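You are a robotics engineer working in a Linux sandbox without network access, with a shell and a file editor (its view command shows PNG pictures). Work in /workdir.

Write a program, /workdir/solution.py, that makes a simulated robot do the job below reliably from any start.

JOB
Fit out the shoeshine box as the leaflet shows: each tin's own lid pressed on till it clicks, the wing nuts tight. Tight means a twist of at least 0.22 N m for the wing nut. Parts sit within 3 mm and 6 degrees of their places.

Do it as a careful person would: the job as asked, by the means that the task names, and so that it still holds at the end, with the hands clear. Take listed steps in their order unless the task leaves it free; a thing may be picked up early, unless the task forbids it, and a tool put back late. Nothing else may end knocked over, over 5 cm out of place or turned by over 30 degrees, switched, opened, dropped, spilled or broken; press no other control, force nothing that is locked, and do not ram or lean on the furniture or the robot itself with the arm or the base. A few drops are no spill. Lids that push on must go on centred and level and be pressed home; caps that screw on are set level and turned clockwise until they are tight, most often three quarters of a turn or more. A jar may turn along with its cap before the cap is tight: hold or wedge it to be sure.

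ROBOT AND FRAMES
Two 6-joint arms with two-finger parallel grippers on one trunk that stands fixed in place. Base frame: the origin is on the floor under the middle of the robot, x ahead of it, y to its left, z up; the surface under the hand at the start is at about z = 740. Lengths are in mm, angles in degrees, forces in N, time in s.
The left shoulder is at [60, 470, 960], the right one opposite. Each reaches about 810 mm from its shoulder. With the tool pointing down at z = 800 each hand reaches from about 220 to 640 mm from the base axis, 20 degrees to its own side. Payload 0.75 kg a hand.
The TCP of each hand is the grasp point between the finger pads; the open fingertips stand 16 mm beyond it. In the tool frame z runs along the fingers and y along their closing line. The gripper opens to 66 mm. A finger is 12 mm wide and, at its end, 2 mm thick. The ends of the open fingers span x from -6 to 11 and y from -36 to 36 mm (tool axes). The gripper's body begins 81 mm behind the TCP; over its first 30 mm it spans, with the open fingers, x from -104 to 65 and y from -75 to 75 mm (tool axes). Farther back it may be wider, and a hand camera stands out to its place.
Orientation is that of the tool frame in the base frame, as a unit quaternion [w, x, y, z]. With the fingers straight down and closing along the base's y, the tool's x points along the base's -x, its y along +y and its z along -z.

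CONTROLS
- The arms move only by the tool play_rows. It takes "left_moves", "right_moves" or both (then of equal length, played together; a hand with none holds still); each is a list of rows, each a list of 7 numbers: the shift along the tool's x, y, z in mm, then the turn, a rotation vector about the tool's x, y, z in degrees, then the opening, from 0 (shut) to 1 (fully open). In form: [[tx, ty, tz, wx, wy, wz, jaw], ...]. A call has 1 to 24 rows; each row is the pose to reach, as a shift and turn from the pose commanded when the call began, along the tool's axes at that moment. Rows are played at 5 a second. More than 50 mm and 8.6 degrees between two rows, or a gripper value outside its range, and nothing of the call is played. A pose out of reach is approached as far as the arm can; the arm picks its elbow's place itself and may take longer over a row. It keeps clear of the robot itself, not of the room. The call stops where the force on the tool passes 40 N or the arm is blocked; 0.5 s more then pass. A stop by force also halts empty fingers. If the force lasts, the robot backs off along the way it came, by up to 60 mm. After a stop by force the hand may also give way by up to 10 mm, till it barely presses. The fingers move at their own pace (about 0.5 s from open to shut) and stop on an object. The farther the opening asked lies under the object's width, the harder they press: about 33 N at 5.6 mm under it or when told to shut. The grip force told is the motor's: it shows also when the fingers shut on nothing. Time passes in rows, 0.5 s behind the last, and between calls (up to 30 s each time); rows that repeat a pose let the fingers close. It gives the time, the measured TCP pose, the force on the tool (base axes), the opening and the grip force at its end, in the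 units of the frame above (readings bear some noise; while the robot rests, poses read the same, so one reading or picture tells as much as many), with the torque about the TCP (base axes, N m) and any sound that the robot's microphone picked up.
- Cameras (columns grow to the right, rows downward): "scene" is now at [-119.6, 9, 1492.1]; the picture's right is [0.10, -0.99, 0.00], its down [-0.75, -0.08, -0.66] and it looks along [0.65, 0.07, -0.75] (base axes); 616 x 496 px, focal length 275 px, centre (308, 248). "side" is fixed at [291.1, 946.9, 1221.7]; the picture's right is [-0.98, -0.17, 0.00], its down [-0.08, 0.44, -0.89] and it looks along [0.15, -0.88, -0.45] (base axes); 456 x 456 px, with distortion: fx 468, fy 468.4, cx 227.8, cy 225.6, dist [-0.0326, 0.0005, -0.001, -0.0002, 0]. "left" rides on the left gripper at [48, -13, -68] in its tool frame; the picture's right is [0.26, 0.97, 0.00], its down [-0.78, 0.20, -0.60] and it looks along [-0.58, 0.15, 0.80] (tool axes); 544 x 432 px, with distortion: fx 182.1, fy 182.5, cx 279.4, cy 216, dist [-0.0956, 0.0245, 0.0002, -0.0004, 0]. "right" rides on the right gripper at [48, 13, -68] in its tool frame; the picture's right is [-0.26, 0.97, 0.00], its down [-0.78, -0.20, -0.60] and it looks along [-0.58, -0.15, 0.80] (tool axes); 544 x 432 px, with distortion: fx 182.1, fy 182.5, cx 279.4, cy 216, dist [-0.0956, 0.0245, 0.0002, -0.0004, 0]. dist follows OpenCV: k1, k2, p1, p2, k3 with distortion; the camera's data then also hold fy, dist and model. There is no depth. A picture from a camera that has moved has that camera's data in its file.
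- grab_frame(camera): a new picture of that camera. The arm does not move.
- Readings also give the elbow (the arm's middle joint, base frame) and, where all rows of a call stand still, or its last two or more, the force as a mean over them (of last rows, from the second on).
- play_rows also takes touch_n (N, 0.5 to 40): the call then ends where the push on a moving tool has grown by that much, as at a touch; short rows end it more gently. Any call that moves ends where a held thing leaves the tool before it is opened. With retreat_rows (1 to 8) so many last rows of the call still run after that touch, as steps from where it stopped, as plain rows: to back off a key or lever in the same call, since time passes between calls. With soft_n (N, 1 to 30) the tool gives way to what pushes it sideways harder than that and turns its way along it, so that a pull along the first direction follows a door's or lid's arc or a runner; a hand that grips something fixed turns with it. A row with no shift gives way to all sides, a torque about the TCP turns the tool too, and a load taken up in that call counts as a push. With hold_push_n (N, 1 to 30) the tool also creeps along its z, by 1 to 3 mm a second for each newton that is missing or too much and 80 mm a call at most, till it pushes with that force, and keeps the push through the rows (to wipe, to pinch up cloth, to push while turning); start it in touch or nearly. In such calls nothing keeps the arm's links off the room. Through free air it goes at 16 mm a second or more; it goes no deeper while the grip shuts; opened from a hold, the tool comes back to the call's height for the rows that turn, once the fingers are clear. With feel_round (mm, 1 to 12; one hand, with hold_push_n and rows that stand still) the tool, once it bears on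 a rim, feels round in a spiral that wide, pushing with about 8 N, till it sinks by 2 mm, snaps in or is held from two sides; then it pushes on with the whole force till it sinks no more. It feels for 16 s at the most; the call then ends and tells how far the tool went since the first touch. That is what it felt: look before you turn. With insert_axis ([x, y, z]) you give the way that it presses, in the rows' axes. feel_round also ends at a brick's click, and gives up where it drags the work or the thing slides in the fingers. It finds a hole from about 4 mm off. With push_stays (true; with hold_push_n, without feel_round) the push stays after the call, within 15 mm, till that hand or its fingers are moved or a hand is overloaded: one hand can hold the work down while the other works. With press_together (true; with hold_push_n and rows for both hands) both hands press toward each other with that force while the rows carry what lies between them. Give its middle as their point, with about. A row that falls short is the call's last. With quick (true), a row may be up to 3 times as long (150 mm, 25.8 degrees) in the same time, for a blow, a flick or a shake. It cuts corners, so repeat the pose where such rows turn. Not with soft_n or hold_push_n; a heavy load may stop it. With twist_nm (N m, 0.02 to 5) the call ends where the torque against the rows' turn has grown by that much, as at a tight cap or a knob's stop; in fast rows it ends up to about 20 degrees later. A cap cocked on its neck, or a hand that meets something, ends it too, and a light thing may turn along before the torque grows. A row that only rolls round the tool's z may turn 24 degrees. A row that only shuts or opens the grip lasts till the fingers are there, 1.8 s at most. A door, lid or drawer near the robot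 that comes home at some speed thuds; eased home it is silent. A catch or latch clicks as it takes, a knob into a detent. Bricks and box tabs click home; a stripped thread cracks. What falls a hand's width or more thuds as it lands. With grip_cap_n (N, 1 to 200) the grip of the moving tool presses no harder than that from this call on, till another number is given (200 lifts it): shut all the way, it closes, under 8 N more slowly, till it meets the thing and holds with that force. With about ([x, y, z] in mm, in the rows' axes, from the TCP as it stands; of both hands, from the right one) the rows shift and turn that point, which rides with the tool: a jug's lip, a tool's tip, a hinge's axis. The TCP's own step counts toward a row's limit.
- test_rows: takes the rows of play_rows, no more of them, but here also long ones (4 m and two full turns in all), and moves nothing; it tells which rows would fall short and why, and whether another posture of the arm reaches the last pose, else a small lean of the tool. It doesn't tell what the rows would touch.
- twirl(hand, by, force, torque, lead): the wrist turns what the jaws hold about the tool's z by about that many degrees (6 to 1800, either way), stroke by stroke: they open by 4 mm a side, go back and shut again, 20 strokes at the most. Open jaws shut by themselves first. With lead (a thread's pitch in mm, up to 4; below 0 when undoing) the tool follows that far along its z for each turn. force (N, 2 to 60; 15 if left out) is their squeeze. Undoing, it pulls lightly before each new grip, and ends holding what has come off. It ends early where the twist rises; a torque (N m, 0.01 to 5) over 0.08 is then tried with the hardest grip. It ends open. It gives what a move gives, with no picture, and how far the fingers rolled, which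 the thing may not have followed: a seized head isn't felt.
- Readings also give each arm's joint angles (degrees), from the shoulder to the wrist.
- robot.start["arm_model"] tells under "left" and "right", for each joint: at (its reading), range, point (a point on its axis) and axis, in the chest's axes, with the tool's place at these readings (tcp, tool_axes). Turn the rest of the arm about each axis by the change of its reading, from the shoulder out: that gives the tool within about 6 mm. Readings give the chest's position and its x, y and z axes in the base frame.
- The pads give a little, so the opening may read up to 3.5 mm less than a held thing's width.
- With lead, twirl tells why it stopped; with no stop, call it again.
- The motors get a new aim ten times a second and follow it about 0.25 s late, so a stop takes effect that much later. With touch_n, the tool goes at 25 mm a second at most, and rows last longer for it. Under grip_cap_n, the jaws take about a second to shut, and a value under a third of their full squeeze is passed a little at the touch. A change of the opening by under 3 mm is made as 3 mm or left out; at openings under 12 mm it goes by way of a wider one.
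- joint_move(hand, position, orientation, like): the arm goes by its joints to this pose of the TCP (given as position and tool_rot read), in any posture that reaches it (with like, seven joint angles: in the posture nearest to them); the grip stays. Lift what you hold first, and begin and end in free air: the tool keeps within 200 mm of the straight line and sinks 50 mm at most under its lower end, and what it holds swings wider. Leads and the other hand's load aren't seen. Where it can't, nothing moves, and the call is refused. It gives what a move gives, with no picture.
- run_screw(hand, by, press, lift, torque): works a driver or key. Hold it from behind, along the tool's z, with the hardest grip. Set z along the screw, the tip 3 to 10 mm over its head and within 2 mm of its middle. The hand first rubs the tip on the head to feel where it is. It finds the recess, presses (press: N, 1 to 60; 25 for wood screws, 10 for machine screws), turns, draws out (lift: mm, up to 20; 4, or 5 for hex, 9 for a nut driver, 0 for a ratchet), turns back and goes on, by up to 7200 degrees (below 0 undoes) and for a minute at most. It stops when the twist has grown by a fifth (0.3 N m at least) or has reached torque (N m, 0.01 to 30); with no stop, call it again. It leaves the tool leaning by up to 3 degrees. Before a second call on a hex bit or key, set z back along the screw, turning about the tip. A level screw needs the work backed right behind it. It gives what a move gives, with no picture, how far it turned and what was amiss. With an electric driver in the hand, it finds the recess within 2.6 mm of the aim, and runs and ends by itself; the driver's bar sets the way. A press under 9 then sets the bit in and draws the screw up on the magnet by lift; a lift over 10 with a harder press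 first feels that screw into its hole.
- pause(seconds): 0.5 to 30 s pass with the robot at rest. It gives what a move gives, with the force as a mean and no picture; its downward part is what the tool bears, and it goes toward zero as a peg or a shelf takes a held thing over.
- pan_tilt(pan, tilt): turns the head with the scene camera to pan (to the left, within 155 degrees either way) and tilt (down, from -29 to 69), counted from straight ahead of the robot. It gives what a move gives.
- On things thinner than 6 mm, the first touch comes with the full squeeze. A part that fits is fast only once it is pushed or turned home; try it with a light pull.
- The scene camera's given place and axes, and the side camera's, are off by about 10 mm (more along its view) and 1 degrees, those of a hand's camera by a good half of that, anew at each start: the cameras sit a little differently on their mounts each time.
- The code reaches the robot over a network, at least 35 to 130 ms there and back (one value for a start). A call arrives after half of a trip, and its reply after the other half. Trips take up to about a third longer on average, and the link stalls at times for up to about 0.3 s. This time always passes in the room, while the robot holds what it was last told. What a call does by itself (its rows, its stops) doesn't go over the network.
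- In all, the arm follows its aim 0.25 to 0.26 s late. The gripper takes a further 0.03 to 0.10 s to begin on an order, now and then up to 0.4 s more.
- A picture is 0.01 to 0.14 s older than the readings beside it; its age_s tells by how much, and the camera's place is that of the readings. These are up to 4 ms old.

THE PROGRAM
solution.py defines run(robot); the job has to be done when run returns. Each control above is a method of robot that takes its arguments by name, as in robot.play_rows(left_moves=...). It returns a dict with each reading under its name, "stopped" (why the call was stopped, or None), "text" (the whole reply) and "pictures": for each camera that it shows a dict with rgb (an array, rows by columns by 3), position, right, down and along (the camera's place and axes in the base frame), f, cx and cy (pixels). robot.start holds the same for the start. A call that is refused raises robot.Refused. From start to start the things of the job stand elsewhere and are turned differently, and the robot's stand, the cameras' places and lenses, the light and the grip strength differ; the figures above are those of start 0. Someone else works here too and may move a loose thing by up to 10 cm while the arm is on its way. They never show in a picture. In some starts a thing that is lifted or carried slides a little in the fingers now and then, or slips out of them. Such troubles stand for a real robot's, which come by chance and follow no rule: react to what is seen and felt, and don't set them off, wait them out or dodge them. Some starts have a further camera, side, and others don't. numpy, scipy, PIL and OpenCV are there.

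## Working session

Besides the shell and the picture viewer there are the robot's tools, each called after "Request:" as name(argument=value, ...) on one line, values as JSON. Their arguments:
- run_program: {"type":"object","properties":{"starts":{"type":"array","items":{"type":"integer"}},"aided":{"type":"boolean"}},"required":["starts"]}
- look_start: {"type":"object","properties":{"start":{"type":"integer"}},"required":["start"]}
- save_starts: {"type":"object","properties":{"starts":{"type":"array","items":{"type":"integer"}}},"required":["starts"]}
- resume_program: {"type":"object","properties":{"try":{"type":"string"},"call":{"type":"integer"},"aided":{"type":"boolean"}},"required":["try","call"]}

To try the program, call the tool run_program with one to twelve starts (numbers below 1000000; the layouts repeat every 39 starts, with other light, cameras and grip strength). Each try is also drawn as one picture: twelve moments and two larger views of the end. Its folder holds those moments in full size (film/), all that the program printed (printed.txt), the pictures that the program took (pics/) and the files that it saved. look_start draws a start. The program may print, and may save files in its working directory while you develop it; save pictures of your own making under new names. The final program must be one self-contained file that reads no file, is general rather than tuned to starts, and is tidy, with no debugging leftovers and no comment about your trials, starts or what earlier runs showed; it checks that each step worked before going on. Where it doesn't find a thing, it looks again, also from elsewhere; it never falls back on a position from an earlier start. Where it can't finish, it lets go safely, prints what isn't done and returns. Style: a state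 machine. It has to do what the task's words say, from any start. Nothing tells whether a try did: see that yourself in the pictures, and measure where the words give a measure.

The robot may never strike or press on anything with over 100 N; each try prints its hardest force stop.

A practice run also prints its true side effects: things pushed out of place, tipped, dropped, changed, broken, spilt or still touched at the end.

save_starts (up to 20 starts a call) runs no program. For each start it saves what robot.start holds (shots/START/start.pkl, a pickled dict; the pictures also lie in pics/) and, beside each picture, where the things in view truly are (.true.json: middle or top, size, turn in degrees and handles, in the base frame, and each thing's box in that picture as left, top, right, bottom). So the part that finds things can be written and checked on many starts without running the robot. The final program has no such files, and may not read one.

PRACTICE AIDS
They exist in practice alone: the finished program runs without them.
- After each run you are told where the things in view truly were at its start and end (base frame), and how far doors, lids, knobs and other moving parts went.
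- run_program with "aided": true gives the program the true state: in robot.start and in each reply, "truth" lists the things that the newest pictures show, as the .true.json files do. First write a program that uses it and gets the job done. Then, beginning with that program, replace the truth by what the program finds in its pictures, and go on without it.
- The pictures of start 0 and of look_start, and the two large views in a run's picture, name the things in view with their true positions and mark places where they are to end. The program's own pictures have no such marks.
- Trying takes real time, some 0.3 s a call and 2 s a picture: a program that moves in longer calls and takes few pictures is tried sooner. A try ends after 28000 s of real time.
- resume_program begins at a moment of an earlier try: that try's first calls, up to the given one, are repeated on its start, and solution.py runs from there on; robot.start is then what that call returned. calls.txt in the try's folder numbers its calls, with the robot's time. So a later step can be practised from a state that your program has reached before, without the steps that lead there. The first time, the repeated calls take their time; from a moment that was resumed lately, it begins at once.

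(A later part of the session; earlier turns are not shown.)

```bash
cd /workdir && cat src/z_dev.py exp/lib1.py exp/e15.py dev.py tmp/rep.py tmp/t6.py tmp/t7.py tmp/lay.py build.sh py
```

```text
# ================================================================ DEV ONLY
import pickle, time, traceback, os, glob, sys
LOG = []
np.set_printoptions(precision=2, suppress=True, linewidth=200)
def _strip(o):
    o = dict(o)
    if 'pictures' in o: o['pictures'] = {k: {a: b for a, b in v.items() if a != 'rgb'} for k, v in o['pictures'].items() if k != 'side'}
    return o
class Rec:
    def __init__(s, r):
        s._r = r; s.start = dict(r.start); s.Refused = r.Refused; LOG.append(('start', {}, _strip(r.start))); s.seen = {}; s.last_truth = []; s.clock = 0; s.note(r.start)
    def note(s, o):
        if o.get('truth'): s.last_truth = o['truth']
        if 'clock' in o: s.clock = o['clock']
    def __getattr__(s, n):
        f = getattr(s._r, n)
        def g(**k):
            o = f(**k); LOG.append((n, k, _strip(o))); s.note(o)
            extra = [l for l in o['text'].split('\n') if l and not l.startswith(('clock', 'left_', 'right_', 'chest', 'head pan', 'left joints allow', 'right joints allow', 'taken', 'stops so far'))]
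            if o.get('stopped') or extra: say('   !!', n, o.get('stopped'), extra)
            return o
        return g
BASE = [0]
def say(*a): print('[%d]' % (BASE[0] + len(LOG) - 1), *a)
class _P(pickle.Pickler):
    def persistent_id(s, o):
        if o is Stance or o is Plan: return 'class ' + o.__name__
        if isinstance(o, Rec): return 'robot'
        if isinstance(o, type) and globals().get(o.__name__) is o and o.__module__ == __name__: return 'class ' + o.__name__
        if isinstance(o, Shape):
            for k, v in SHAPES.items():
                if v is o: return 'shape ' + k
class _U(pickle.Unpickler):
    def persistent_load(s, i):
        return s.robot if i == 'robot' else globals()[i[6:]] if i.startswith('class') else SHAPES[i[6:]]
def keep(state, label=''):
    n = BASE[0] + len(LOG) - 1
    with open('ck_%04d.pkl' % n, 'wb') as f: _P(f).dump(state)
    if label: say('checkpoint', label)
def restore(robot, tryname, n):
    BASE[0] = n
    u = _U(open('/workdir/runs/%s/ck_%04d.pkl' % (tryname, n), 'rb')); u.robot = robot
    return u.load()
def run(robot):
    t = time.time(); c = time.process_time()
    try: main(Rec(robot))
    except BaseException: traceback.print_exc(file=sys.stdout)
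    finally:
        print('calls', len(LOG), 'real %.0f cpu %.0f' % (time.time() - t, time.process_time() - c))
        pickle.dump(LOG, open('log.pkl', 'wb')); pickle.dump((BASE[0], ITEMS), open('items.pkl', 'wb'))
def kind_of(n):
    for w in ('box', 'long', 'short', 'lid', 'tin', 'bottle', 'dauber', 'bar', 'pad', 'nut'):
        if w in n: return w
def tpose(t): return flat(t['centre'][0], t['centre'][1], t['foot_top_z'][0], t['yaw'])
ITEMS = []
_measure = Cell.measure
def _logged(self, view, thing, *a, **k):
    fr = thing.frame().seen_from(view.frame())
    item = dict(call=view.call, name=thing.name, kind=thing.kind, T0=fr.T, spread=self.filter.spread(fr), cam=view.frame().T, held=isinstance(thing.parent, Arm),
                arm=view.arm and (view.arm.width, inv(view.frame().T) @ view.arm.T), others=[(t.kind, inv(view.frame().T) @ t.T) for t in self.things if t.known and t is not thing])
    f = _measure(self, view, thing, *a, **k)
    item.update(T=f and f.T, score=f and f.score); ITEMS.append(item)
    return f
Cell.measure = _logged
_picture = Cell.picture
def _numbered(self, *a, **k):
    v = _picture(self, *a, **k); v.call = BASE[0] + len(LOG) - 1; return v
Cell.picture = _numbered
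def fs(f): return '-' if f is None else '%.2f/%.0f'%(f.score,f.amount)
def tr(robot,name):
    return [(t['centre'],t['yaw'],t['tilt']) for t in robot.last_truth if name in t['name']]
def setup(robot,cell=None):
    cell=cell or Cell(robot); cell.P=P=Planner(cell); T={}; seen={}
    for a in cell.arms.values(): a.follow(P.sweep(a,a.q,a.joints(pose((250,-SIDE[a.hand]*520,1080),DOWN))))
    v=cell.picture()
    for t in robot.last_truth:
        th=cell.add(t['name'],kind_of(t['name'])); th.put(None,tpose(t),2,2,FLAT,FLAT,FLAT,1); T.setdefault(th.kind,[]).append(th)
    box=T['box'][0]
    for a in cell.arms.values():
        s=-SIDE[a.hand]
        for p,az,t,roll,op in [((380,200,1000),-45,15,0,66),((420,130,960),-45,25,60,50),((380,100,950),-45,35,0,40)]:
            P.travel(a,pose((p[0],s*p[1],p[2]),rz(s*az)@ry(-t)@rz(s*roll)@DOWN),op)
            v=cell.picture(a); f=cell.measure_fingers(v); r=[cell.measure(v,t) for t in T['box']+T['bar']]
        say(a.hand,fs(f),[fs(f) for f in r],a.offsets)
        park(cell,a)
    return cell,cell.arms['left'],cell.arms['right'],T,box
def park(cell,a): cell.P.travel(a,pose((250,-SIDE[a.hand]*520,1080),DOWN))
def pick(cell,plan,th):
    a,g=plan.arm,plan.grasp; rel=plan.pick.twin@g.tool
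    top=at(th.T,th.shape.points)[:,2].max()-at(th.T@rel,PINCH)[2]
    cell.P.travel(a,raised(th.T@rel,top+30),g.wide)
    f1,=cell.look(a,th)
    a.go(raised(th.T@rel,top+10),10); f2,=cell.look(a,th)
    a.go(th.T@rel,8); e=unstep(inv(th.T@rel)@a.T)
    a.grip(SHUT); w=a.width
    th.put(a,inv(a.T)@th.T@plan.pick.twin,1,1,1.5,2,2,1.5); l0=th.local
    a.go(raised(a.T,30),8); f3,=cell.look(a,th)
    say('pick',th.name,a.hand,'lean',g.lean,fs(f1),fs(f2),fs(f3),'err',e,'w',w,a.width,'inhand',unstep(inv(l0)@th.local))
def rel(th,box,seat): return unstep(inv(box.T@seat)@th.T)
def hover(cell,a,th,box,seat,entry):
    tool=lambda h: raised(box.T@seat@inv(th.local),h)
    sw=flat(0,0,0,20*SIDE[a.hand]*-1 if th.kind=='long' else 0)
    cell.P.travel(a,raised(box.T@seat@sw@inv(th.local),entry+22)); r=cell.look(a,box,th); say(' hover',[fs(f) for f in r],rel(th,box,seat))
    if th.kind=='long':
        a.go(raised(box.T@seat@sw@inv(th.local),entry+14),8); r=cell.look(a,box,th); say(' hover',[fs(f) for f in r],rel(th,box,seat))
    a.go(tool(entry+10),4); r=cell.look(a,box,th); say(' hover',[fs(f) for f in r],rel(th,box,seat))
    a.go(tool(entry+3),3); say(' hover',rel(th,box,seat))
    return tool
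def feel(a,push,width,n=2):
    return a.follow([a.q]*n,hold_push_n=push,feel_round=width,insert_axis=(-a.T[2,:3]).tolist())
def release(cell,a,th,box,g,seat):
    a.grip(g.loose+2); th.put(box,inv(box.T)@th.T,1,1,2,2,2,1)
    a.go(raised(a.T,45),10); r=cell.look(a,box,th); say(' released',[fs(f) for f in r],rel(th,box,seat),tr(cell.robot,th.name))
def chase(a,goal,tol=0.4,n=6):
    """goal(): tool pose; corrects till the point of interest is within tol"""
    for k in range(n):
        e=a.T[:3,3]-goal()[:3,3]; r=rotvec(a.T[:3,:3].T@goal()[:3,:3])
        if norm(e[:2])<tol and abs(e[2])<1.0 and norm(r)<0.25: break
        a.go(goal(),3)
    return k,e
SURVEY=(((330,440,1000),-5,15,0),((470,370,1000),-10,30,0),((420,170,1000),-40,25,35),((330,90,960),-55,12,-15))
def main(robot):
    cell=Cell(robot); P=Planner(cell)
    parks={a:P.sweep(a,a.q,a.joints(pose((250,-SIDE[a.hand]*520,1080),DOWN))) for a in cell.arms.values()}
    n=max(map(len,parks.values()))
    cell.play({a:(p+p[-1:]*(n-len(p)),66) for a,p in parks.items()})
    robot.pan_tilt(pan=0,tilt=48); cell.picture()
    for a in cell.arms.values():
        s=-SIDE[a.hand]
        for p,az,lean,roll in SURVEY:
            a.follow(P.sweep(a,a.q,a.joints(pose((p[0],s*p[1],p[2]),leaning(s*az,lean)@rz(-s*roll)))))
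            cell.picture(a)
        a.follow(P.sweep(a,a.q,parks[a][-1]))
import glob,pickle,sys,os,json,time
for _f in sorted(glob.glob('/workdir/src/[a-y]_*.py')): exec(compile(open(_f).read(),_f,'exec'))
sys.path.insert(0,'/workdir/tmp')
from mont import mont
np.set_printoptions(precision=2,suppress=True,linewidth=190)
def rp(o,h):
    q=o[h+'_tool_rot']; return pose(o[h+'_position'],Rotation.from_quat([q[1],q[2],q[3],q[0]]).as_matrix())
def load(run): return pickle.load(open(glob.glob(f'/workdir/runs/{run}*/log.pkl')[0],'rb'))
def canvas(view,s=3,gamma=0.8):
    a=(255*(view.rgb[:,:,::-1]/255)**gamma).astype(np.uint8)
    return cv2.resize(a,None,fx=s,fy=s,interpolation=cv2.INTER_CUBIC)
def draw(im,view,shape,T,screens=(),col=(0,255,0)):
    s=im.shape[1]/view.width
    rows=seen_pieces(view,shape,T,screens)[0]
    a=view.project(at(T,rows[:,:3]-rows[:,3:6]*.6)); b=view.project(at(T,rows[:,:3]+rows[:,3:6]*.6))
    for p,q in zip(a,b): cv2.line(im,tuple(np.rint(((p+.5)*s-.5)*16).astype(int)),tuple(np.rint(((q+.5)*s-.5)*16).astype(int)),col,1,cv2.LINE_AA,4)
    return im
def flip(im): return cv2.rotate(im,cv2.ROTATE_180)
def adj(T):
    R=T[:3,:3]; A=np.zeros((6,6)); A[:3,:3]=R; A[3:,3:]=R; A[:3,3:]=skew(T[:3,3])@R*math.pi/180; return A
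def refine(build,P,free,items,iters=6,verbose=True,blurs=(1.5,1.2,1.0,0.8,0.7,0.7)):
    """items: list of dict(view,T,screens[,spread]); refines params P[free] and poses jointly"""
    for it in range(iters):
        cache={}
        def shapes(kw):
            key=tuple(kw.items())
            if key not in cache: cache[key]=(build(**P,**kw),[build(**{**P,n:P[n]+0.003},**kw) for n in free])
            return cache[key]
        n=len(free); H=np.eye(n)/3.0**2; g=np.zeros(n); keep=[]; tot=0; cnt=0
        for I in items:
            v,T=I['view'],I['T']; shape,alt=shapes(I.get('kw',{}))
            rows,idx=seen_pieces(v,shape,T,I.get('screens',()))
            if len(rows)<6: keep.append(None); continue
            e=Edges(v,rows,T,4); eye=inv(T)[:3,3]
            base=shape.pieces(eye)[0]
            Jp=[]
            for a in alt:
                r2=a.pieces(eye)[0] if len(a.cones) else a.rows
                Jp.append(((r2[idx,:3]-rows[:,:3])/0.003*e.slopes).sum(1) if len(r2)==len(base) else np.zeros(len(rows)))
            Jp=np.array(Jp).T.reshape(len(rows),n)
            off,tr=e.nearest(np.zeros(6),blurs[min(it,len(blurs)-1)]); w=tr*e.weights/0.7**2
            A=(e.jacobian*w[:,None]).T@e.jacobian+np.linalg.inv(I.get('spread',np.eye(6)*25)); B=(e.jacobian*w[:,None]).T@Jp; b=(e.jacobian*w[:,None]).T@off
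            if 'T0' in I: b=b-np.linalg.inv(I['spread'])@unstep(inv(I['T0'])@T)
            Ai=np.linalg.inv(A); H+=(Jp*w[:,None]).T@Jp-B.T@Ai@B; g+=(Jp*w[:,None]).T@off-B.T@Ai@b; keep.append((Ai,B,b))
            tot+=tr@e.weights; cnt+=e.weights.sum()
        d=np.linalg.solve(H,g)*1.3
        for k,nm in enumerate(free): P[nm]+=d[k]
        for I,K in zip(items,keep):
            if K: I['T']=I['T']@step(K[0]@(K[2]-K[1]@d))
    sd=np.sqrt(np.diag(np.linalg.inv(H)))
    if verbose: print('score %.3f'%(tot/cnt),' '.join(f'{n}={P[n]:.2f}({s:.2f})' for n,s in zip(free,sd)))
    return P
def pic(path):
    d=json.load(open(path+'.json')); d['rgb']=cv2.imread(path+'.png')[:,:,::-1]; return View(d)
def pics(run,base=0):
    """call number -> picture path (without extension)"""
    d=glob.glob(f'/workdir/runs/{run}*')[0]; log=load(run)
    calls=[base+i for i,c in enumerate(log) if c[0]=='grab_frame']
    fs=sorted(glob.glob(d+'/pics/*.png'),key=lambda f:int(os.path.basename(f).split('_')[0]))
    return dict(zip(calls[::-1],[f[:-4] for f in fs[::-1]]))
def sheet(ims,cols,out='/workdir/tmp/a.png'):
    h=max(a.shape[0] for a in ims); w=max(a.shape[1] for a in ims)
    ims=[cv2.copyMakeBorder(a,0,h-a.shape[0],0,w-a.shape[1],0) for a in ims]
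    while len(ims)%cols: ims.append(ims[0]*0)
    cv2.imwrite(out,np.vstack([np.hstack(ims[i:i+cols]) for i in range(0,len(ims),cols)]))
def label(im,t): im=im.copy(); cv2.putText(im,str(t),(3,16),0,.55,(0,255,255),1); return im
class _U(pickle.Unpickler):
    def persistent_load(s, i): return None if i=='robot' else globals()[i[6:]] if i.startswith('class') else SHAPES[i[6:]]
def ck(run,n): return _U(open(glob.glob(f'/workdir/runs/{run}*/ck_{n:04d}.pkl')[0],'rb')).load()
from dev import *
from lay import truth,tpose,kind_of
def rawpic(path):
    d=json.load(open(path+'.json')); d['rgb']=cv2.imread(path+'.png')[:,:,::-1]; return d
class Replay:
    """returns the logged replies of a run in order"""
    def __init__(s,run):
        s.log=load(run); s.P=pics(run); s.dir=glob.glob(f'/workdir/runs/{run}*')[0]; s.n=0
        s.start=dict(s.log[0][2]); s.start['pictures']={k:rawpic(f'{s.dir}/pics/000_{k}') for k in ('left','right','scene')}
    def next(s):
        s.n+=1; name,k,o=s.log[s.n]; o=dict(o)
        if name=='grab_frame': o['pictures']={k['camera']:rawpic(s.P[s.n])}
        return o
    def __getattr__(s,n): return lambda **k: s.next()
    def peek(s): return s.log[s.n+1][:2] if s.n+1<len(s.log) else (None,None)
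def walk(run,cell=None):
    """yields (cell, view) for each picture of a run"""
    r=Replay(run); cell=Cell(r)
    while True:
        name,k=r.peek()
        if name is None: return
        if name=='grab_frame': yield cell,cell.picture(cell.arms.get(k['camera']))
        else:
            o=r.next()
            for a in cell.arms.values():
                if a.hand+'_moves' in k: a.arrived(o)
RUNS=sorted(os.path.basename(d) for d in glob.glob('/workdir/runs/026_*'))+sorted(os.path.basename(d) for d in glob.glob('/workdir/runs/008_*'))
def lay_of(run): return int(run.split('start')[1])%39
from rep import *
ORDER=[('leaflet',None),('box',None),('bar',None),('pad',None),('rest',None),('rack',None),('long',None),('short',None),('short',None),('bottle','blue'),('bottle','red')]+[(k,c) for c in ('black','brown','neutral') for k in ('tin','lid')]+[('dauber',None)]*2+[('nut',None)]*2
def errs(run,k,c,T):
    ts=[t for t in truth(lay_of(run)) if kind_of(t['name'])==k and (c is None or c in t['name'])]
    if k=='box' and abs(wrap(ts[0]['yaw']-yaw_of(T)))>5: return 999
    return min(norm(at(T,(SHAPES[k].middle))[:2]-t['centre'][:2]) for t in ts) if ts else -1
def survey(run,only=False):
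    V=[]
    for cell,v in walk(run):
        if not V:
            F=Finder(cell); th=[cell.add(k+(c or '')[:3],k,c) for k,c in ORDER]; F.find_landmarks(v)
        elif only: break
        else: F.calibrate(v)
        V.append(v)
    F.find_all(th,V); return cell,F,V,th
if __name__=='__main__':
  for run in RUNS[int(sys.argv[1]):int(sys.argv[2])]:
    t0=time.time(); DEBUG.clear(); cell,F,V,th=survey(run,run<'020')
    out=[]
    for t in th:
        d=[e for e in DEBUG if e[0]==t.name]
        e=errs(run,t.kind,t.colour,t.T) if t.known else None
        rest=[x for x in d if t.known and norm((x[3]-t.T)[:3,3])>30 and all(not u.known or norm((x[3]-u.T)[:2,3])>25 for u in th)]
        if t.known: d=sorted(rest,key=lambda x:-x[1]-2*x[2])[:1][::-1] and [min(d,key=lambda e:norm((e[3]-t.T)[:3,3])+abs(wrap(yaw_of(e[3])-yaw_of(t.T))))]+sorted(rest,key=lambda x:-x[1]-2*x[2])[:1] or [min(d,key=lambda e:norm((e[3]-t.T)[:3,3])+abs(wrap(yaw_of(e[3])-yaw_of(t.T))))]+([d[0] if d[0][2]<d[1][2] else d[1]] if t.kind=='box' else [])
        out.append('%s %s%s'%(t.name,','.join('%.0f/%.0f'%(100*x[1],100*x[2]) for x in d),' MISSING' if e is None else '' if e<0 else '' if e<15 else '(%.0f)'%e if e<30 else ' WRONG'))
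    print(run,lay_of(run),'%.0fs'%(time.time()-t0),' '.join(out),flush=True)
    im=canvas(V[0],2,1)
    for t in th:
        if t.known: draw(im,V[0],t.shape,inv(V[0].frame().T)@t.T)
    cv2.imwrite(f'tmp/det_{run}.png',im[270:720,100:1130])
from t6 import *
run=sys.argv[1]; cell,F,V,th=survey(run,run<'020'); ims=[]
print(F.table.T[:3,3],unstep(cell.head.local))
for v in V[:int(sys.argv[2])]:
    im=canvas(v,1.5 if v.arm else 2,1); b=inv(v.frame().T)
    for t in th+[F.table]:
        if t.known: draw(im,v,t.shape,b@t.T,cell.screens(v,[t]))
        else:
            for e in DEBUG:
                if e[0]==t.name: draw(im,v,t.shape,b@e[3],(),(255,0,255))
    ims.append(flip(im)[160:] if v.arm else im[230:718,200:1016])
sheet(ims,2)
from dev import *
def kind_of(n):
    for w in ('box', 'long', 'short', 'lid', 'tin', 'bottle', 'dauber', 'bar', 'pad', 'nut'):
        if w in n: return w
def truth(st):
    d={}
    for f in glob.glob(f'/workdir/shots/{st}/**/*.true.json',recursive=True):
        j=json.load(open(f)); j=j['things'] if isinstance(j,dict) else j
        for t in j: d[(t['name'],round(t['centre'][0]),round(t['centre'][1]))]=t
    return list(d.values())
def tpose(t): return flat(t['centre'][0], t['centre'][1], t['foot_top_z'][0], t['yaw'])
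if __name__=='__main__':
    tiles=[]
    for st in range(39):
        im=np.full((170,250,3),255,np.uint8); px=lambda p:(np.c_[125-p[:,1]/5,170-(p[:,0]-100)/4.0*0.8-10]*16).astype(np.int32)
        for h in SHOULDER: cv2.polylines(im,[px(circle(584,0,SHOULDER[h][:2],60))],True,(200,200,200),1,cv2.LINE_AA,4)
        for t in truth(st):
            k=kind_of(t['name']); P=at(tpose(t),SHAPES[k].points); H=P[ConvexHull(P[:,:2]).vertices]
            col={'box':(0,100,200),'bar':(0,160,0),'bottle':(255,0,0),'dauber':(0,0,255),'lid':(150,150,150),'tin':(0,0,0)}.get(k,(150,0,150))
            cv2.polylines(im,[px(H)],True,col,1,cv2.LINE_AA,4)
            if k=='box': cv2.polylines(im,[px(at(tpose(t),[(-50,-76,0),(50,-76,0)]))],False,(0,0,0),2,cv2.LINE_AA,4)
        cv2.putText(im,str(st),(3,14),0,.5,(0,0,0)); im[-1]=0; im[:,-1]=0; tiles.append(im)
    tiles+=[tiles[0]*0]*3
    cv2.imwrite('tmp/a.png',np.vstack([np.hstack(tiles[i:i+7]) for i in range(0,42,7)]))
#!/bin/sh
# build.sh [exp file]: dev build
cd /workdir; cat src/[a-y]_*.py src/z_dev.py $1 > solution.py; python3 -m py_compile solution.py && wc -l solution.py
#!/bin/sh
cd /workdir; PYTHONPATH=/workdir:/workdir/tmp:$PYTHONPATH OMP_NUM_THREADS=1 OPENBLAS_NUM_THREADS=1 exec python3 "$@"
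```

```bash
cd /workdir && for n in 6 7 8 9 10 11 12 13 14; do echo "### e$n"; cat exp/e$n.py; done; cat tmp/fake.py; cat tmp/o1 tmp/o2
```

```text
### e6
def main(robot):
    cell,L,R,T,box=setup(robot); P=cell.P
    for th,slot,entry in ((T['long'][0],flat(0,0,12),32),(T['short'][0],flat(47,0,12,90),32),(T['short'][1],flat(-47,0,12,90),32)):
        plan=P.choose(R,th,box.T@slot); seat=slot@plan.place.twin
        pick(cell,plan,th); tool=hover(cell,R,th,box,seat,entry)
        for k in range(2):
            o=feel(R,8,3); cell.filter.loosen(th.part,.5,.3,1,1,4,.5); cell.filter.loosen(box.part,1,1,0,0,0,.5)
            r=cell.look(R,box,th); say(' felt',[fs(f) for f in r],rel(th,box,seat),R.force,tr(robot,th.name))
            if rel(th,box,seat)[2]<2: break
        release(cell,R,th,box,plan.grasp,seat)
    import os; print(os.getcwd(),os.path.exists('/workdir/runs'))
### e7
def main(robot):
    BASE[0]=77
    robot.start.update(robot.pause(seconds=0.5))
    robot.start['pictures']={h:robot.grab_frame(camera=h)['pictures'][h] for h in SIDE}
    cell=Cell(robot); R=cell.arms['right']; R.go(raised(R.T,110))
    cell,L,R,T,box=setup(robot,cell); P=cell.P
    for th in T['long']+T['short']: th.hand_to(box,.5,.5,.1,.1,.1,.3)
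    keep((cell,T),'ready')
    th=T['tin'][0]; slot=flat(0,-39,6)
    for th,slot in zip(T['tin'],(flat(0,-39,6),flat(-95,-39,6))):
        plan=P.choose(L,th,box.T@slot,drops=range(19)); seat=slot@plan.place.twin; d=plan.place.drop; say(th.name,d)
        pick(cell,plan,th); a=L
        tool=lambda h: raised(box.T@seat@inv(th.local),h)
        P.travel(a,tool(50)); r=cell.look(a,box,th); say(' hover',[fs(f) for f in r],rel(th,box,seat))
        a.go(tool(22),6); r=cell.look(a,box,th); say(' hover',[fs(f) for f in r],rel(th,box,seat))
        a.go(tool(11),4); r=cell.look(a,box,th); say(' hover',[fs(f) for f in r],rel(th,box,seat),a.force)
        keep((cell,T,th,seat,plan))
        a.go(tool(d),2); r=cell.look(a,box,th); say(' down',[fs(f) for f in r],rel(th,box,seat),a.force,tr(robot,th.name))
        release(cell,a,th,box,plan.grasp,seat)
        keep((cell,T),'placed')
### e8
def press(cell,a,box,spot,push):
    best=None
    for lean in range(-30,31,5):
        for hd in range(0,360,10):
            tip=vec(7.4 if lean<0 else -2.5 if lean>0 else 2.4,0,16)
            R=leaning(hd,lean); tips=[vec(7.4,0,16),vec(-2.5,0,16)]
            tip=min(tips,key=lambda p:(R@p)[2]) if lean else vec(2.4,0,16)
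            tool=box.T@pose(spot,R)@pose(-tip); q=a.joints(tool)
            if q is None: continue
            c=strain(q)+(lean/15)**2
            if best and c>best[0]: continue
            g=cell.P.clearance(a,q,0,[(box.shape,box.T,0)]+[(t.shape,t.T,0) for t in cell.things if t.kind in('long','short')],6)
            c+=8*(1-g/6)**2
            if not best or c<best[0]: best=(c,tool,lean,hd,g)
    say('press',best[2:]); rel_=inv(box.T)@best[1]
    cell.P.travel(a,raised(box.T@rel_,45),0); cell.look(a,box)
    a.go(raised(box.T@rel_,10),6)
    for k in range(2):
        o=a.follow([a.q]*10,hold_push_n=push,insert_axis=(-a.T[2,:3]).tolist())
        say('  pressed',unstep(inv(box.T@rel_)@a.T),(a.T-box.T@rel_)[:3,3],a.force,tr(cell.robot,'lid'),o.keys() if k==0 else '')
    a.go(raised(a.T,50),10); a.grip(40)
def main(robot):
    cell,T=restore(robot,'016_start36',141); P=cell.P; L=cell.arms['left']; box=T['box'][0]
    P.travel(L,raised(L.T,60))
    for tin,slot in zip(T['tin'],(flat(0,-39,19),flat(-95,-39,19))):
        th=[t for t in T['lid'] if t.name.split()[0] in tin.name][0]
        plan=P.choose(L,th,box.T@slot,drops=range(7,19)); seat=slot@plan.place.twin; d=plan.place.drop; say(th.name,d)
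        pick(cell,plan,th); a=L
        tool=lambda h: raised(box.T@seat@inv(th.local),h)
        P.travel(a,tool(45)); r=cell.look(a,box,tin,th); say(' hover',[fs(f) for f in r],rel(th,box,seat),rel(tin,box,slot))
        a.go(tool(22),6); r=cell.look(a,box,tin,th); say(' hover',[fs(f) for f in r],rel(th,box,seat),rel(tin,box,slot))
        a.go(tool(14),3); r=cell.look(a,box,th); say(' hover',[fs(f) for f in r],rel(th,box,seat),a.force)
        keep((cell,T,th,seat,plan))
        a.go(tool(d),2); r=cell.look(a,box,th); say(' down',[fs(f) for f in r],rel(th,box,seat),a.force,tr(robot,th.name))
        release(cell,a,th,box,plan.grasp,seat)
        press(cell,a,box,at(slot,(0,0,10)),25)
        cell.filter.loosen(th.part,1,1,4,2,2,0); r=cell.look(a,box,th); say(' after',[fs(f) for f in r],rel(th,box,seat),tr(robot,th.name))
        keep((cell,T),'placed')
### e9
def main(robot):
    cell,T=restore(robot,'017_start36',200); P=cell.P; L=cell.arms['left']; R=cell.arms['right']; box=T['box'][0]
    out=[]
    for a,spot,hd,lean in ((L,(430,400,740),-40,0),(L,(560,170,740),0,20),(R,(300,-250,740),80,-15)):
        if a is R: park(cell,L)
        tool=pose(spot,leaning(hd,lean))@pose((-2.4,0,-16))
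        P.travel(a,raised(tool,20),0); a.go(raised(tool,0),4)
        inward=unit((SHOULDER[a.hand]-spot)*vec(1,1,0)); side=np.cross(EZ,inward)
        for dz,di,ds in ((2,0,0),(5,0,0),(8,0,0),(8,3,0),(11,5,0),(11,5,3),(11,5,-3),(14,8,0),(17,12,0),(5,2,0)):
            tgt=a.joints(shifted(tool,-dz*EZ+di*inward+ds*side)); cmd=a.q+a.slack
            row=np.r_[unstep(inv(forward(a.hand,cmd))@forward(a.hand,tgt)),0].tolist()
            o=robot.play_rows(**{a.hand+'_moves':[row]*3}); a.take_readings(o); a.slack=tgt-a.q
            if o['stopped']: a.arrived(o); break
            out.append((a.hand,a.q,tgt,a.force,o[a.hand+'_wrist_torque'])); say(dz,di,ds,a.force,(a.T-tool)[:3,3],a.slack)
        a.go(raised(tool,40),10)
    pickle.dump(out,open('k.pkl','wb'))
    park(cell,R)
    for th,a,slot in ((T['bottle'][0],L,flat(-95,39,6)),(T['dauber'][0],R,flat(-21,39,6)),(T['dauber'][1],R,flat(21,39,6))):
        plan=P.choose(a,th,box.T@slot); seat=slot@plan.place.twin
        pick(cell,plan,th)
        tool=lambda h: raised(box.T@seat@inv(th.local),h)
        P.travel(a,tool(50)); r=cell.look(a,box,th); say(' hover',[fs(f) for f in r],rel(th,box,seat))
        a.go(tool(22),6); r=cell.look(a,box,th); say(' hover',[fs(f) for f in r],rel(th,box,seat))
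        a.go(tool(12),3); r=cell.look(a,box,th); say(' hover',[fs(f) for f in r],rel(th,box,seat),a.force)
        keep((cell,T,th,seat,plan))
        a.go(tool(8),2); say(' low',rel(th,box,seat))
        o=feel(a,4,3); cell.filter.loosen(th.part,.3,.3,.5,.5,.5,.5)
        r=cell.look(a,box,th); say(' felt',[fs(f) for f in r],rel(th,box,seat),a.force,tr(robot,th.name),robot.clock)
        release(cell,a,th,box,plan.grasp,seat)
        keep((cell,T),'placed')
        if a is L: park(cell,L)
### e10
def main(robot):
    cell,T=restore(robot,'018_start36',292); P=cell.P; L=cell.arms['left']; R=cell.arms['right']; box=T['box'][0]
    T['dauber'][1].local=None
    R.go(raised(R.T,50)); park(cell,R)
    th=T['bar'][0]; slot=flat(0,0,GABLE_Z); a=L
    plan=P.choose(a,th,box.T@slot); seat=slot@plan.place.twin
    pick(cell,plan,th); cell.filter.loosen(box.part,3,3,0,0,0,1)
    tool=lambda h: raised(box.T@seat@inv(th.local),h)
    P.travel(a,tool(55)); r=cell.look(a,box,th); say(' hover',[fs(f) for f in r],rel(th,box,seat))
    a.go(tool(36),6); r=cell.look(a,box,th); say(' hover',[fs(f) for f in r],rel(th,box,seat))
    say(chase(a,lambda:tool(31))); r=cell.look(a,box,th); say(' hover',[fs(f) for f in r],rel(th,box,seat),a.force,tr(robot,th.name))
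    keep((cell,T,th,seat,plan))
    for h in (29,27,25,22):
        a.go(tool(h),2,free=False); say(h,rel(th,box,seat),a.force)
    cell.filter.loosen(th.part,.3,.3,.3,.5,2,.3); r=cell.look(a,box,th); say(' down',[fs(f) for f in r],rel(th,box,seat),a.force,tr(robot,th.name))
    for k in range(2):
        o=feel(a,6,3); cell.filter.loosen(th.part,.3,.3,.5,.5,3,.5)
        r=cell.look(a,box,th); say(' felt',[fs(f) for f in r],rel(th,box,seat),a.force,tr(robot,th.name),robot.clock)
        if rel(th,box,seat)[2]<3: break
    release(cell,a,th,box,plan.grasp,seat)
    park(cell,L)
    P.travel(R,pose((322,-303,800),DOWN)); v=cell.picture(R); say(tr(robot,'nut'),[t for t in robot.last_truth if 'nut' in t['name']])
    keep((cell,T),'placed')
### e11
def main(robot):
    cell,T=restore(robot,'019_start36',329); P=cell.P; L=cell.arms['left']; R=a=cell.arms['right']; box=T['box'][0]; bar=T['bar'][0]
    th=cell.add('nut1','nut'); th.put(None,flat(322,-303,740,-168),1,1,FLAT,FLAT,FLAT,3)
    g=Grasp((0,0,4),0,16.5,14); g.tool=pose((0,0,4+14),DOWN); GRASPS['nut']=[g]
    slot=flat(148,0,GABLE_Z+16)
    plan=P.choose(a,th,box.T@slot); pick(cell,plan,th)
    best=min(range(0,360,5),key=lambda y:abs(a.joints(box.T@slot@flat(0,0,0,y)@inv(th.local))[5]+150) if a.joints(box.T@slot@flat(0,0,0,y)@inv(th.local)) is not None else 999)
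    seat=slot@flat(0,0,0,best)
    tool=lambda h: raised(box.T@seat@inv(th.local),h)
    P.travel(a,tool(45)); r=cell.look(a,box,bar,th); say(' hover',[fs(f) for f in r],rel(th,box,seat),a.q)
    a.go(tool(25),6); r=cell.look(a,box,bar,th); say(' hover',[fs(f) for f in r],rel(th,box,seat))
    say(chase(a,lambda:tool(15))); r=cell.look(a,box,bar,th); say(' hover',[fs(f) for f in r],rel(th,box,seat),a.force,tr(robot,'nut'))
    keep((cell,T,th,seat,plan))
    o=a.follow([a.q]*12,hold_push_n=3); cell.picture(a); say(' down',rel(th,box,seat),a.force,tr(robot,'nut'))
    for k in range(5):
        o=robot.play_rows(right_moves=[[0,0,0,0,0,12*(i+1),0] for i in range(5)],hold_push_n=3,twist_nm=0.3); a.arrived(o); cell.picture(a)
        say(' turn',rel(th,box,seat),a.q[5],a.force,o['right_wrist_torque'],a.width,tr(robot,'nut'))
        if o['stopped']: break
    keep((cell,T,th,seat,plan),'turned')
### e12
def main(robot):
    cell,T,th,seat,plan=restore(robot,'020_start36',357); P=cell.P; L=cell.arms['left']; R=a=cell.arms['right']; box=T['box'][0]; bar=T['bar'][0]
    def roll(deg,per,jaw,free,**k):
        n=math.ceil(abs(deg)/per)
        return a.follow([a.q+vec(0,0,0,0,0,deg*(j+1)/n) for j in range(n)],jaw,free,**k)
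    th.hand_to(box,1,1,1,1,1,2); a.go(raised(a.T,5),5,48)
    th.put(box,flat(148,0,th.local[2,3],yaw_of(th.local)),.1,.1,1,.1,.1,3)
    for k in range(16):
        roll(-180 if k else -270,20,50,True); th.local=th.local@flat(0,0,0,180 if k else 0)
        cell.filter.loosen(box.part,.5,.5,0,0,0,.2); cell.filter.loosen(th.part,0,0,.2,0,0,10); r=cell.look(a,box,bar,th)
        goal=lambda: th.T@pose((0,0,6+16),rz(-90)@DOWN)
        e=rotvec(inv(goal())@a.T)[2]
        c=chase(a,goal,0.8,3)
        say([fs(f) for f in r],th.local[2,3]-137.7,e,c,tr(robot,'nut')[0])
        a.grip(0,grip_cap_n=7)
        if not 32<a.width<38: say('width',a.width); return
        q0=a.q[5]; o=roll(180,10,0,False,twist_nm=0.1); th.local=th.local@flat(0,0,-(a.q[5]-q0)/360,q0-a.q[5])
        say(' turn',a.q[5],a.force,o['right_wrist_torque'],a.width,o['right_grip_force'],robot.clock)
        if o['stopped']: break
        a.grip(50)
    keep((cell,T,th,seat,plan),'turned')
    cell.picture(a); say(tr(robot,'nut'))
    a.grip(0,grip_cap_n=200)
    for k in range(16):
        o=roll(2,2,0,False); cell.picture(a); say(' step',a.q[5],a.slack[5],o['right_wrist_torque'],a.width,tr(robot,'nut')[0],tr(robot,'box'))
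        if abs(o['right_wrist_torque'][2])>0.5: break
    a.grip(50); cell.picture(a); a.go(raised(a.T,40),10)
    keep((cell,T,th,seat,plan),'tight')
### e13
def main(robot):
    cell,T,th,seat,plan=restore(robot,'023_start36',478); P=cell.P; L=cell.arms['left']; R=a=cell.arms['right']; box=T['box'][0]; bar=T['bar'][0]
    def roll(deg,per,jaw,free,**k):
        n=math.ceil(abs(deg)/per)
        return a.follow([a.q+vec(0,0,0,0,0,deg*(j+1)/n) for j in range(n)],jaw,free,**k)
    th.put(box,flat(148,0,138,-51+80),.1,.1,.5,.1,.1,10); cell.filter.loosen(box.part,2,2,0,0,0,1)
    r=cell.look(a,box,bar,th)
    goal=lambda: th.T@pose((0,0,6+16),rz(-90)@DOWN)
    if abs(rotvec(inv(goal())@a.T)[2])>90: th.local=th.local@flat(0,0,0,180)
    a.go(raised(goal(),15),10,50); r=cell.look(a,box,bar,th); chase(a,goal,0.8,3); r=cell.look(a,box,bar,th);chase(a,goal,0.8,3)
    a.grip(0,grip_cap_n=200); say(a.width)
    for k in range(22):
        o=robot.play_rows(right_moves=[[0,0,0,0,0,2,0]]); a.arrived(o); cell.picture(a); say(' step %.1f'%a.q[5],o['right_wrist_torque'],a.width,o['right_grip_force'],tr(robot,'nut')[0],tr(robot,'box'))
        if abs(o['right_wrist_torque'][2])>0.45: break
    a.grip(50); cell.picture(a); say(tr(robot,'nut')); a.go(raised(a.T,40),10)
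    keep((cell,T),'tight')
    th=T['pad'][0]; slot=flat(0,0,GABLE_Z+4); th.put(None,flat(395,-400,748,0),2,2,1,.1,.1,1)
    plan=P.choose(a,th,box.T@slot); seat=slot@plan.place.twin
    pick(cell,plan,th); cell.filter.loosen(box.part,2,2,0,0,0,1)
    tool=lambda h: raised(box.T@seat@inv(th.local),h)
    P.travel(a,tool(45)); r=cell.look(a,box,bar,th); say(' hover',[fs(f) for f in r],rel(th,box,seat))
    a.go(tool(24),6); r=cell.look(a,box,bar,th); say(' hover',[fs(f) for f in r],rel(th,box,seat))
    say(chase(a,lambda:tool(16))); r=cell.look(a,box,bar,th); say(' hover',[fs(f) for f in r],rel(th,box,seat),a.force,tr(robot,th.name))
    keep((cell,T,th,seat,plan))
    for k in range(2):
        o=feel(a,6,3); cell.filter.loosen(th.part,.3,.3,.5,.5,3,.5)
        r=cell.look(a,box,bar,th); say(' felt',[fs(f) for f in r],rel(th,box,seat),a.force,tr(robot,th.name),robot.clock)
        if rel(th,box,seat)[2]<3: break
    release(cell,a,th,box,plan.grasp,seat)
    keep((cell,T),'placed')
### e14
def main(robot):
    cell,T=restore(robot,'024_start36',536); P=cell.P; R=a=cell.arms['right']; box=T['box'][0]; bar=T['bar'][0]; th=cell.things[-1]
    th.put(box,flat(148,0,138,-76+80),.1,.1,.5,.1,.1,10); cell.filter.loosen(box.part,1,1,0,0,0,.5)
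    r=cell.look(a,box,bar,th)
    goal=lambda: th.T@pose((0,0,6+16),rz(-20)@DOWN)@pose((-1,0,0))
    if a.joints(goal()) is None or a.joints(goal())[5]>20: th.local=th.local@flat(0,0,0,180)
    P.travel(a,raised(goal(),25),26); r=cell.look(a,box,bar,th); a.go(raised(goal(),8),5); chase(a,goal,0.8,3); r=cell.look(a,box,bar,th);chase(a,goal,0.8,3)
    a.grip(18); say(a.width)
    for k in range(30):
        o=robot.play_rows(right_moves=[[0,0,0,0,0,3,18/66]]); a.arrived(o); cell.picture(a); say(' step %.1f'%a.q[5],o['right_wrist_torque'][2],a.width,o['right_grip_force'],tr(robot,'nut')[0][1],tr(robot,'box')[0])
        if abs(o['right_wrist_torque'][2])>1.1 or 'heard' in o: break
    a.grip(50); cell.picture(a); say(tr(robot,'nut')); a.go(raised(a.T,40),10)
from dev import *
from lay import truth,tpose,kind_of
class FakeRobot:
    def __init__(s,st): s.start=pickle.load(open(f'/workdir/shots/{st}/start.pkl','rb'))
def park(cell):
    for a in cell.arms.values(): a.locate(pose((250,-SIDE[a.hand]*520,1080),DOWN))
SL=[('long',flat(0,0,12)),('short',flat(-47,0,12,90)),('short',flat(47,0,12,90))]+[('tin',flat(x,-39,6)) for x in (-95,0,95)]+[('lid',flat(x,-39,19)) for x in (-95,0,95)]+\
 [('bottle',flat(-95,39,6)),('dauber',flat(-21,39,6)),('dauber',flat(21,39,6)),('bottle',flat(95,39,6)),('bar',flat(0,0,GABLE_Z)),('nut',flat(-148,0,GABLE_Z+16)),('nut',flat(148,0,GABLE_Z+16)),('pad',flat(0,0,GABLE_Z+4))]
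026_start100 22 17s leaflet 29/75,34/74 box 42/76,31/46 bar 63/86,51/86 pad 65/80 rest 77/86,58/69 rack 54/64 long 39/83 short 28/84 short 31/79 bottleblu 31/67 bottlered 45/72 tinbla 69/70 lidbla 71/80 tinbro 62/74 lidbro 66/72 tinneu 72/65 lidneu 25/56,33/19 dauber 79/73 dauber 60/72 nut 35/77,28/40 nut 34/41,28/40
026_start101 23 16s leaflet 32/68,32/68 box 49/74,31/47 bar 60/86,49/86 pad 36/81,14/67 rest 68/90 rack 51/66 long 24/84 short 34/83 short 22/85 bottleblu 25/66 bottlered 32/72 tinbla 76/72 lidbla 74/71 tinbro 70/76 lidbro 56/73 tinneu -10/63,-10/63 MISSING lidneu 21/64,7/55 dauber 68/83 dauber 61/81 nut 30/80,41/33 nut 38/33,41/33
026_start103 25 17s leaflet 27/74,27/74 box 43/75,43/70 bar 60/86,51/86 pad 34/83 rest 64/83 rack 58/64 long 51/84 short 31/84 short 37/79 bottleblu 44/67 bottlered 45/73 tinbla 65/72 lidbla 62/72 tinbro 65/74 lidbro 28/70,12/45 tinneu 82/68 lidneu 72/63 dauber 79/76 dauber 65/78 nut 34/82,24/50 nut 28/49,24/50
026_start81 3 17s leaflet 29/71,30/70 box 41/81,20/81 bar 63/87,47/87 pad 64/77 rest 80/90,70/77 rack 56/66 long 52/84 short 51/84 short 28/87 bottleblu 48/69 bottlered 19/73 tinbla 52/71 lidbla 57/60,6/61,-17/28 MISSING tinbro 68/74 lidbro 44/66 tinneu 82/66 lidneu 74/64 dauber 72/82 dauber 63/83 nut 30/74,29/39 nut 46/64,29/39
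026_start84 6 16s leaflet 29/73,34/74 box 46/79,34/79 bar 59/88,50/88 pad 46/81 rest 80/86,58/52 rack 63/64 long 38/82 short 48/74 short 25/78 bottleblu 46/67 bottlered 19/69 tinbla 72/71 lidbla 61/70,38/19 tinbro 68/68 lidbro 54/68 tinneu 75/63 lidneu 49/67,53/21 dauber 72/69 dauber 63/72 nut 23/51,27/39 nut 31/73,27/39
026_start89 11 16s leaflet 25/72,30/72 box 43/76,43/76 bar 62/86,46/86 pad 48/84 rest 76/85,60/70 rack 59/63 long 43/82 short 44/83 short 40/84 bottleblu 41/68 bottlered 29/72 tinbla 52/72 lidbla 42/73 tinbro 71/76 lidbro 48/71 tinneu 80/66 lidneu 82/69,62/25 dauber 77/75 dauber 73/74 nut 40/76,43/50 nut 45/59,43/50
026_start90 12 18s leaflet 29/70,26/71 box 48/71,28/45 bar 62/85,55/85 pad 34/85 rest 59/84,51/71 rack 67/60 long 49/82 short 43/78 short 31/82 bottleblu 28/66 bottlered 40/72 tinbla 59/65 lidbla 38/71,38/46 tinbro 48/72 lidbro 9/59,2/64,2/65 MISSING tinneu 79/64 lidneu 78/66,62/24 dauber 73/74 dauber 63/73 nut 40/80,36/51 nut 51/64,36/51
026_start91 13 18s leaflet 21/73,23/72 box 37/76,37/70 bar 62/86,52/86 pad 61/78 rest 77/89,72/74 rack 55/63 long 35/83 short 18/83 short 24/78 bottleblu 14/70 bottlered 32/72 tinbla 77/66 lidbla 45/69 tinbro 69/71 lidbro 59/68,34/44 tinneu 79/71 lidneu 70/67 dauber 75/80 dauber 66/77 nut 37/77,27/58 nut 49/71,27/58
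026_start93 15 17s leaflet 26/70,30/69 box 48/76,48/76 bar 63/86,53/86 pad 64/83 rest 72/86,48/69 rack 61/60 long 29/83 short 35/80 short 18/82 bottleblu 41/71 bottlered 29/71 tinbla 75/72 lidbla 55/69 tinbro 69/77 lidbro 30/68 tinneu 85/72 lidneu 75/68 dauber 67/81 dauber 61/79 nut 32/75 nut 54/47
026_start96 18 21s leaflet 25/52,25/52 box 38/57,22/57 bar 59/77,51/76 pad 17/65,-7/51 rest 69/87,52/71 rack 56/58 long 43/81 short 32/78 short 23/79 bottleblu 29/63 bottlered 25/67 tinbla 62/63 lidbla 42/65,21/33 tinbro 47/64,23/53 lidbro 29/50,6/57,27/47,6/57,8/55 MISSING tinneu 72/61 lidneu 67/64 dauber 52/73,35/46 dauber 52/72,35/46 nut 26/48,24/36 nut 20/44,24/36
026_start98 20 17s leaflet 29/72,29/72 box 45/76,33/57 bar 61/87,52/87 pad 48/86 rest 77/88 rack 61/63 long 47/82 short 44/81 short 32/81 bottleblu 28/66 bottlered 43/70 tinbla 69/65 lidbla 33/67,29/36 tinbro 68/69 lidbro 65/67 tinneu 83/61 lidneu 73/61,63/24 dauber 56/77 dauber 66/70 nut 40/74,40/38 nut 35/70,40/38
026_start99 21 17s leaflet 36/72,36/72 box 43/73,32/46 bar 62/87,52/87 pad 51/81,28/49 rest 82/86,60/70 rack 62/58 long 47/77 short 53/77 short 25/78 bottleblu 39/68 bottlered 28/74 tinbla 63/69 lidbla 53/71 tinbro 63/75 lidbro 64/70 tinneu 81/64 lidneu 81/68,58/21 dauber 80/79 dauber 72/74 nut 39/70,39/47 nut 33/65,39/47
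```

View /workdir/tmp/layouts.png

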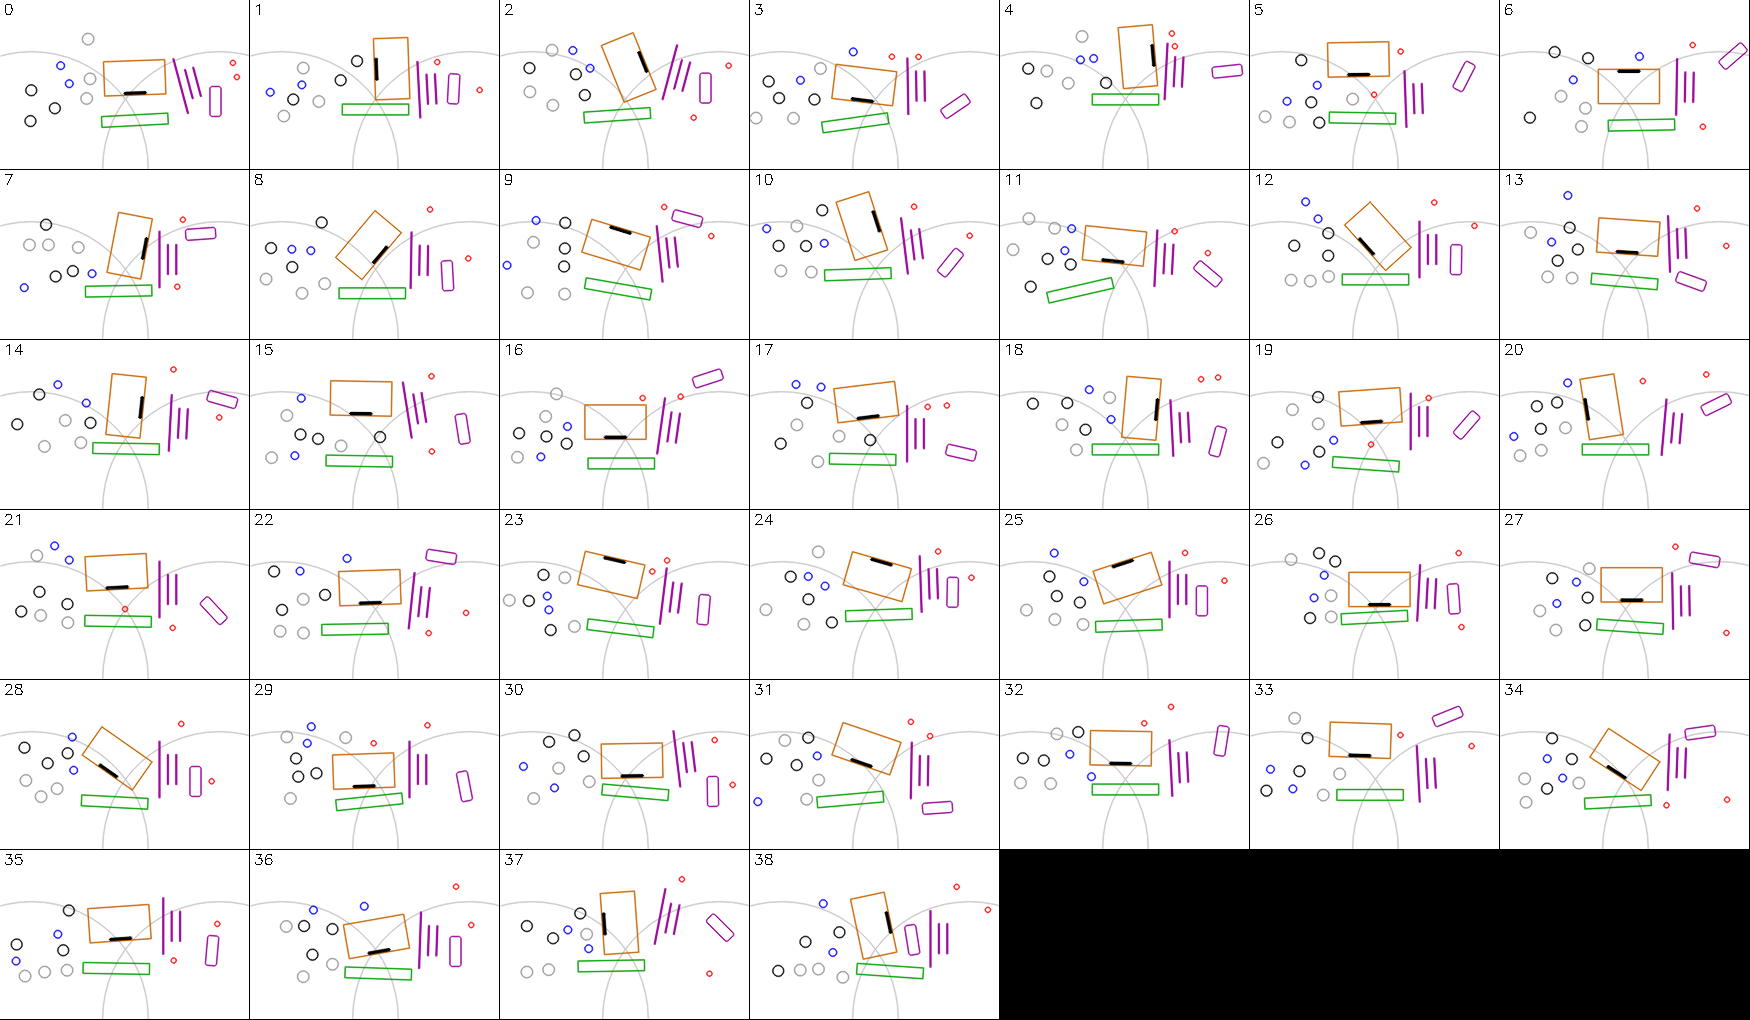

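View /workdir/start0/pics/000_scene.png

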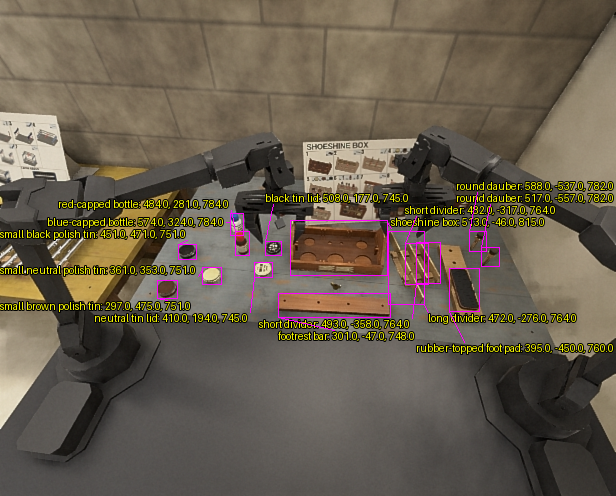

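```bash
cd /workdir && ./py tmp/t7.py 026_start96 6 && cp tmp/a.png tmp/b.png && ./py tmp/t7.py 026_start101 4
```

```text
[646.99  11.24 740.  ] [-2.51 -6.44 19.33 -0.76  1.13 -0.12]
[577.36  47.86 740.  ] [-0.31 -2.83 11.21  0.36 -0.31  0.57]
```

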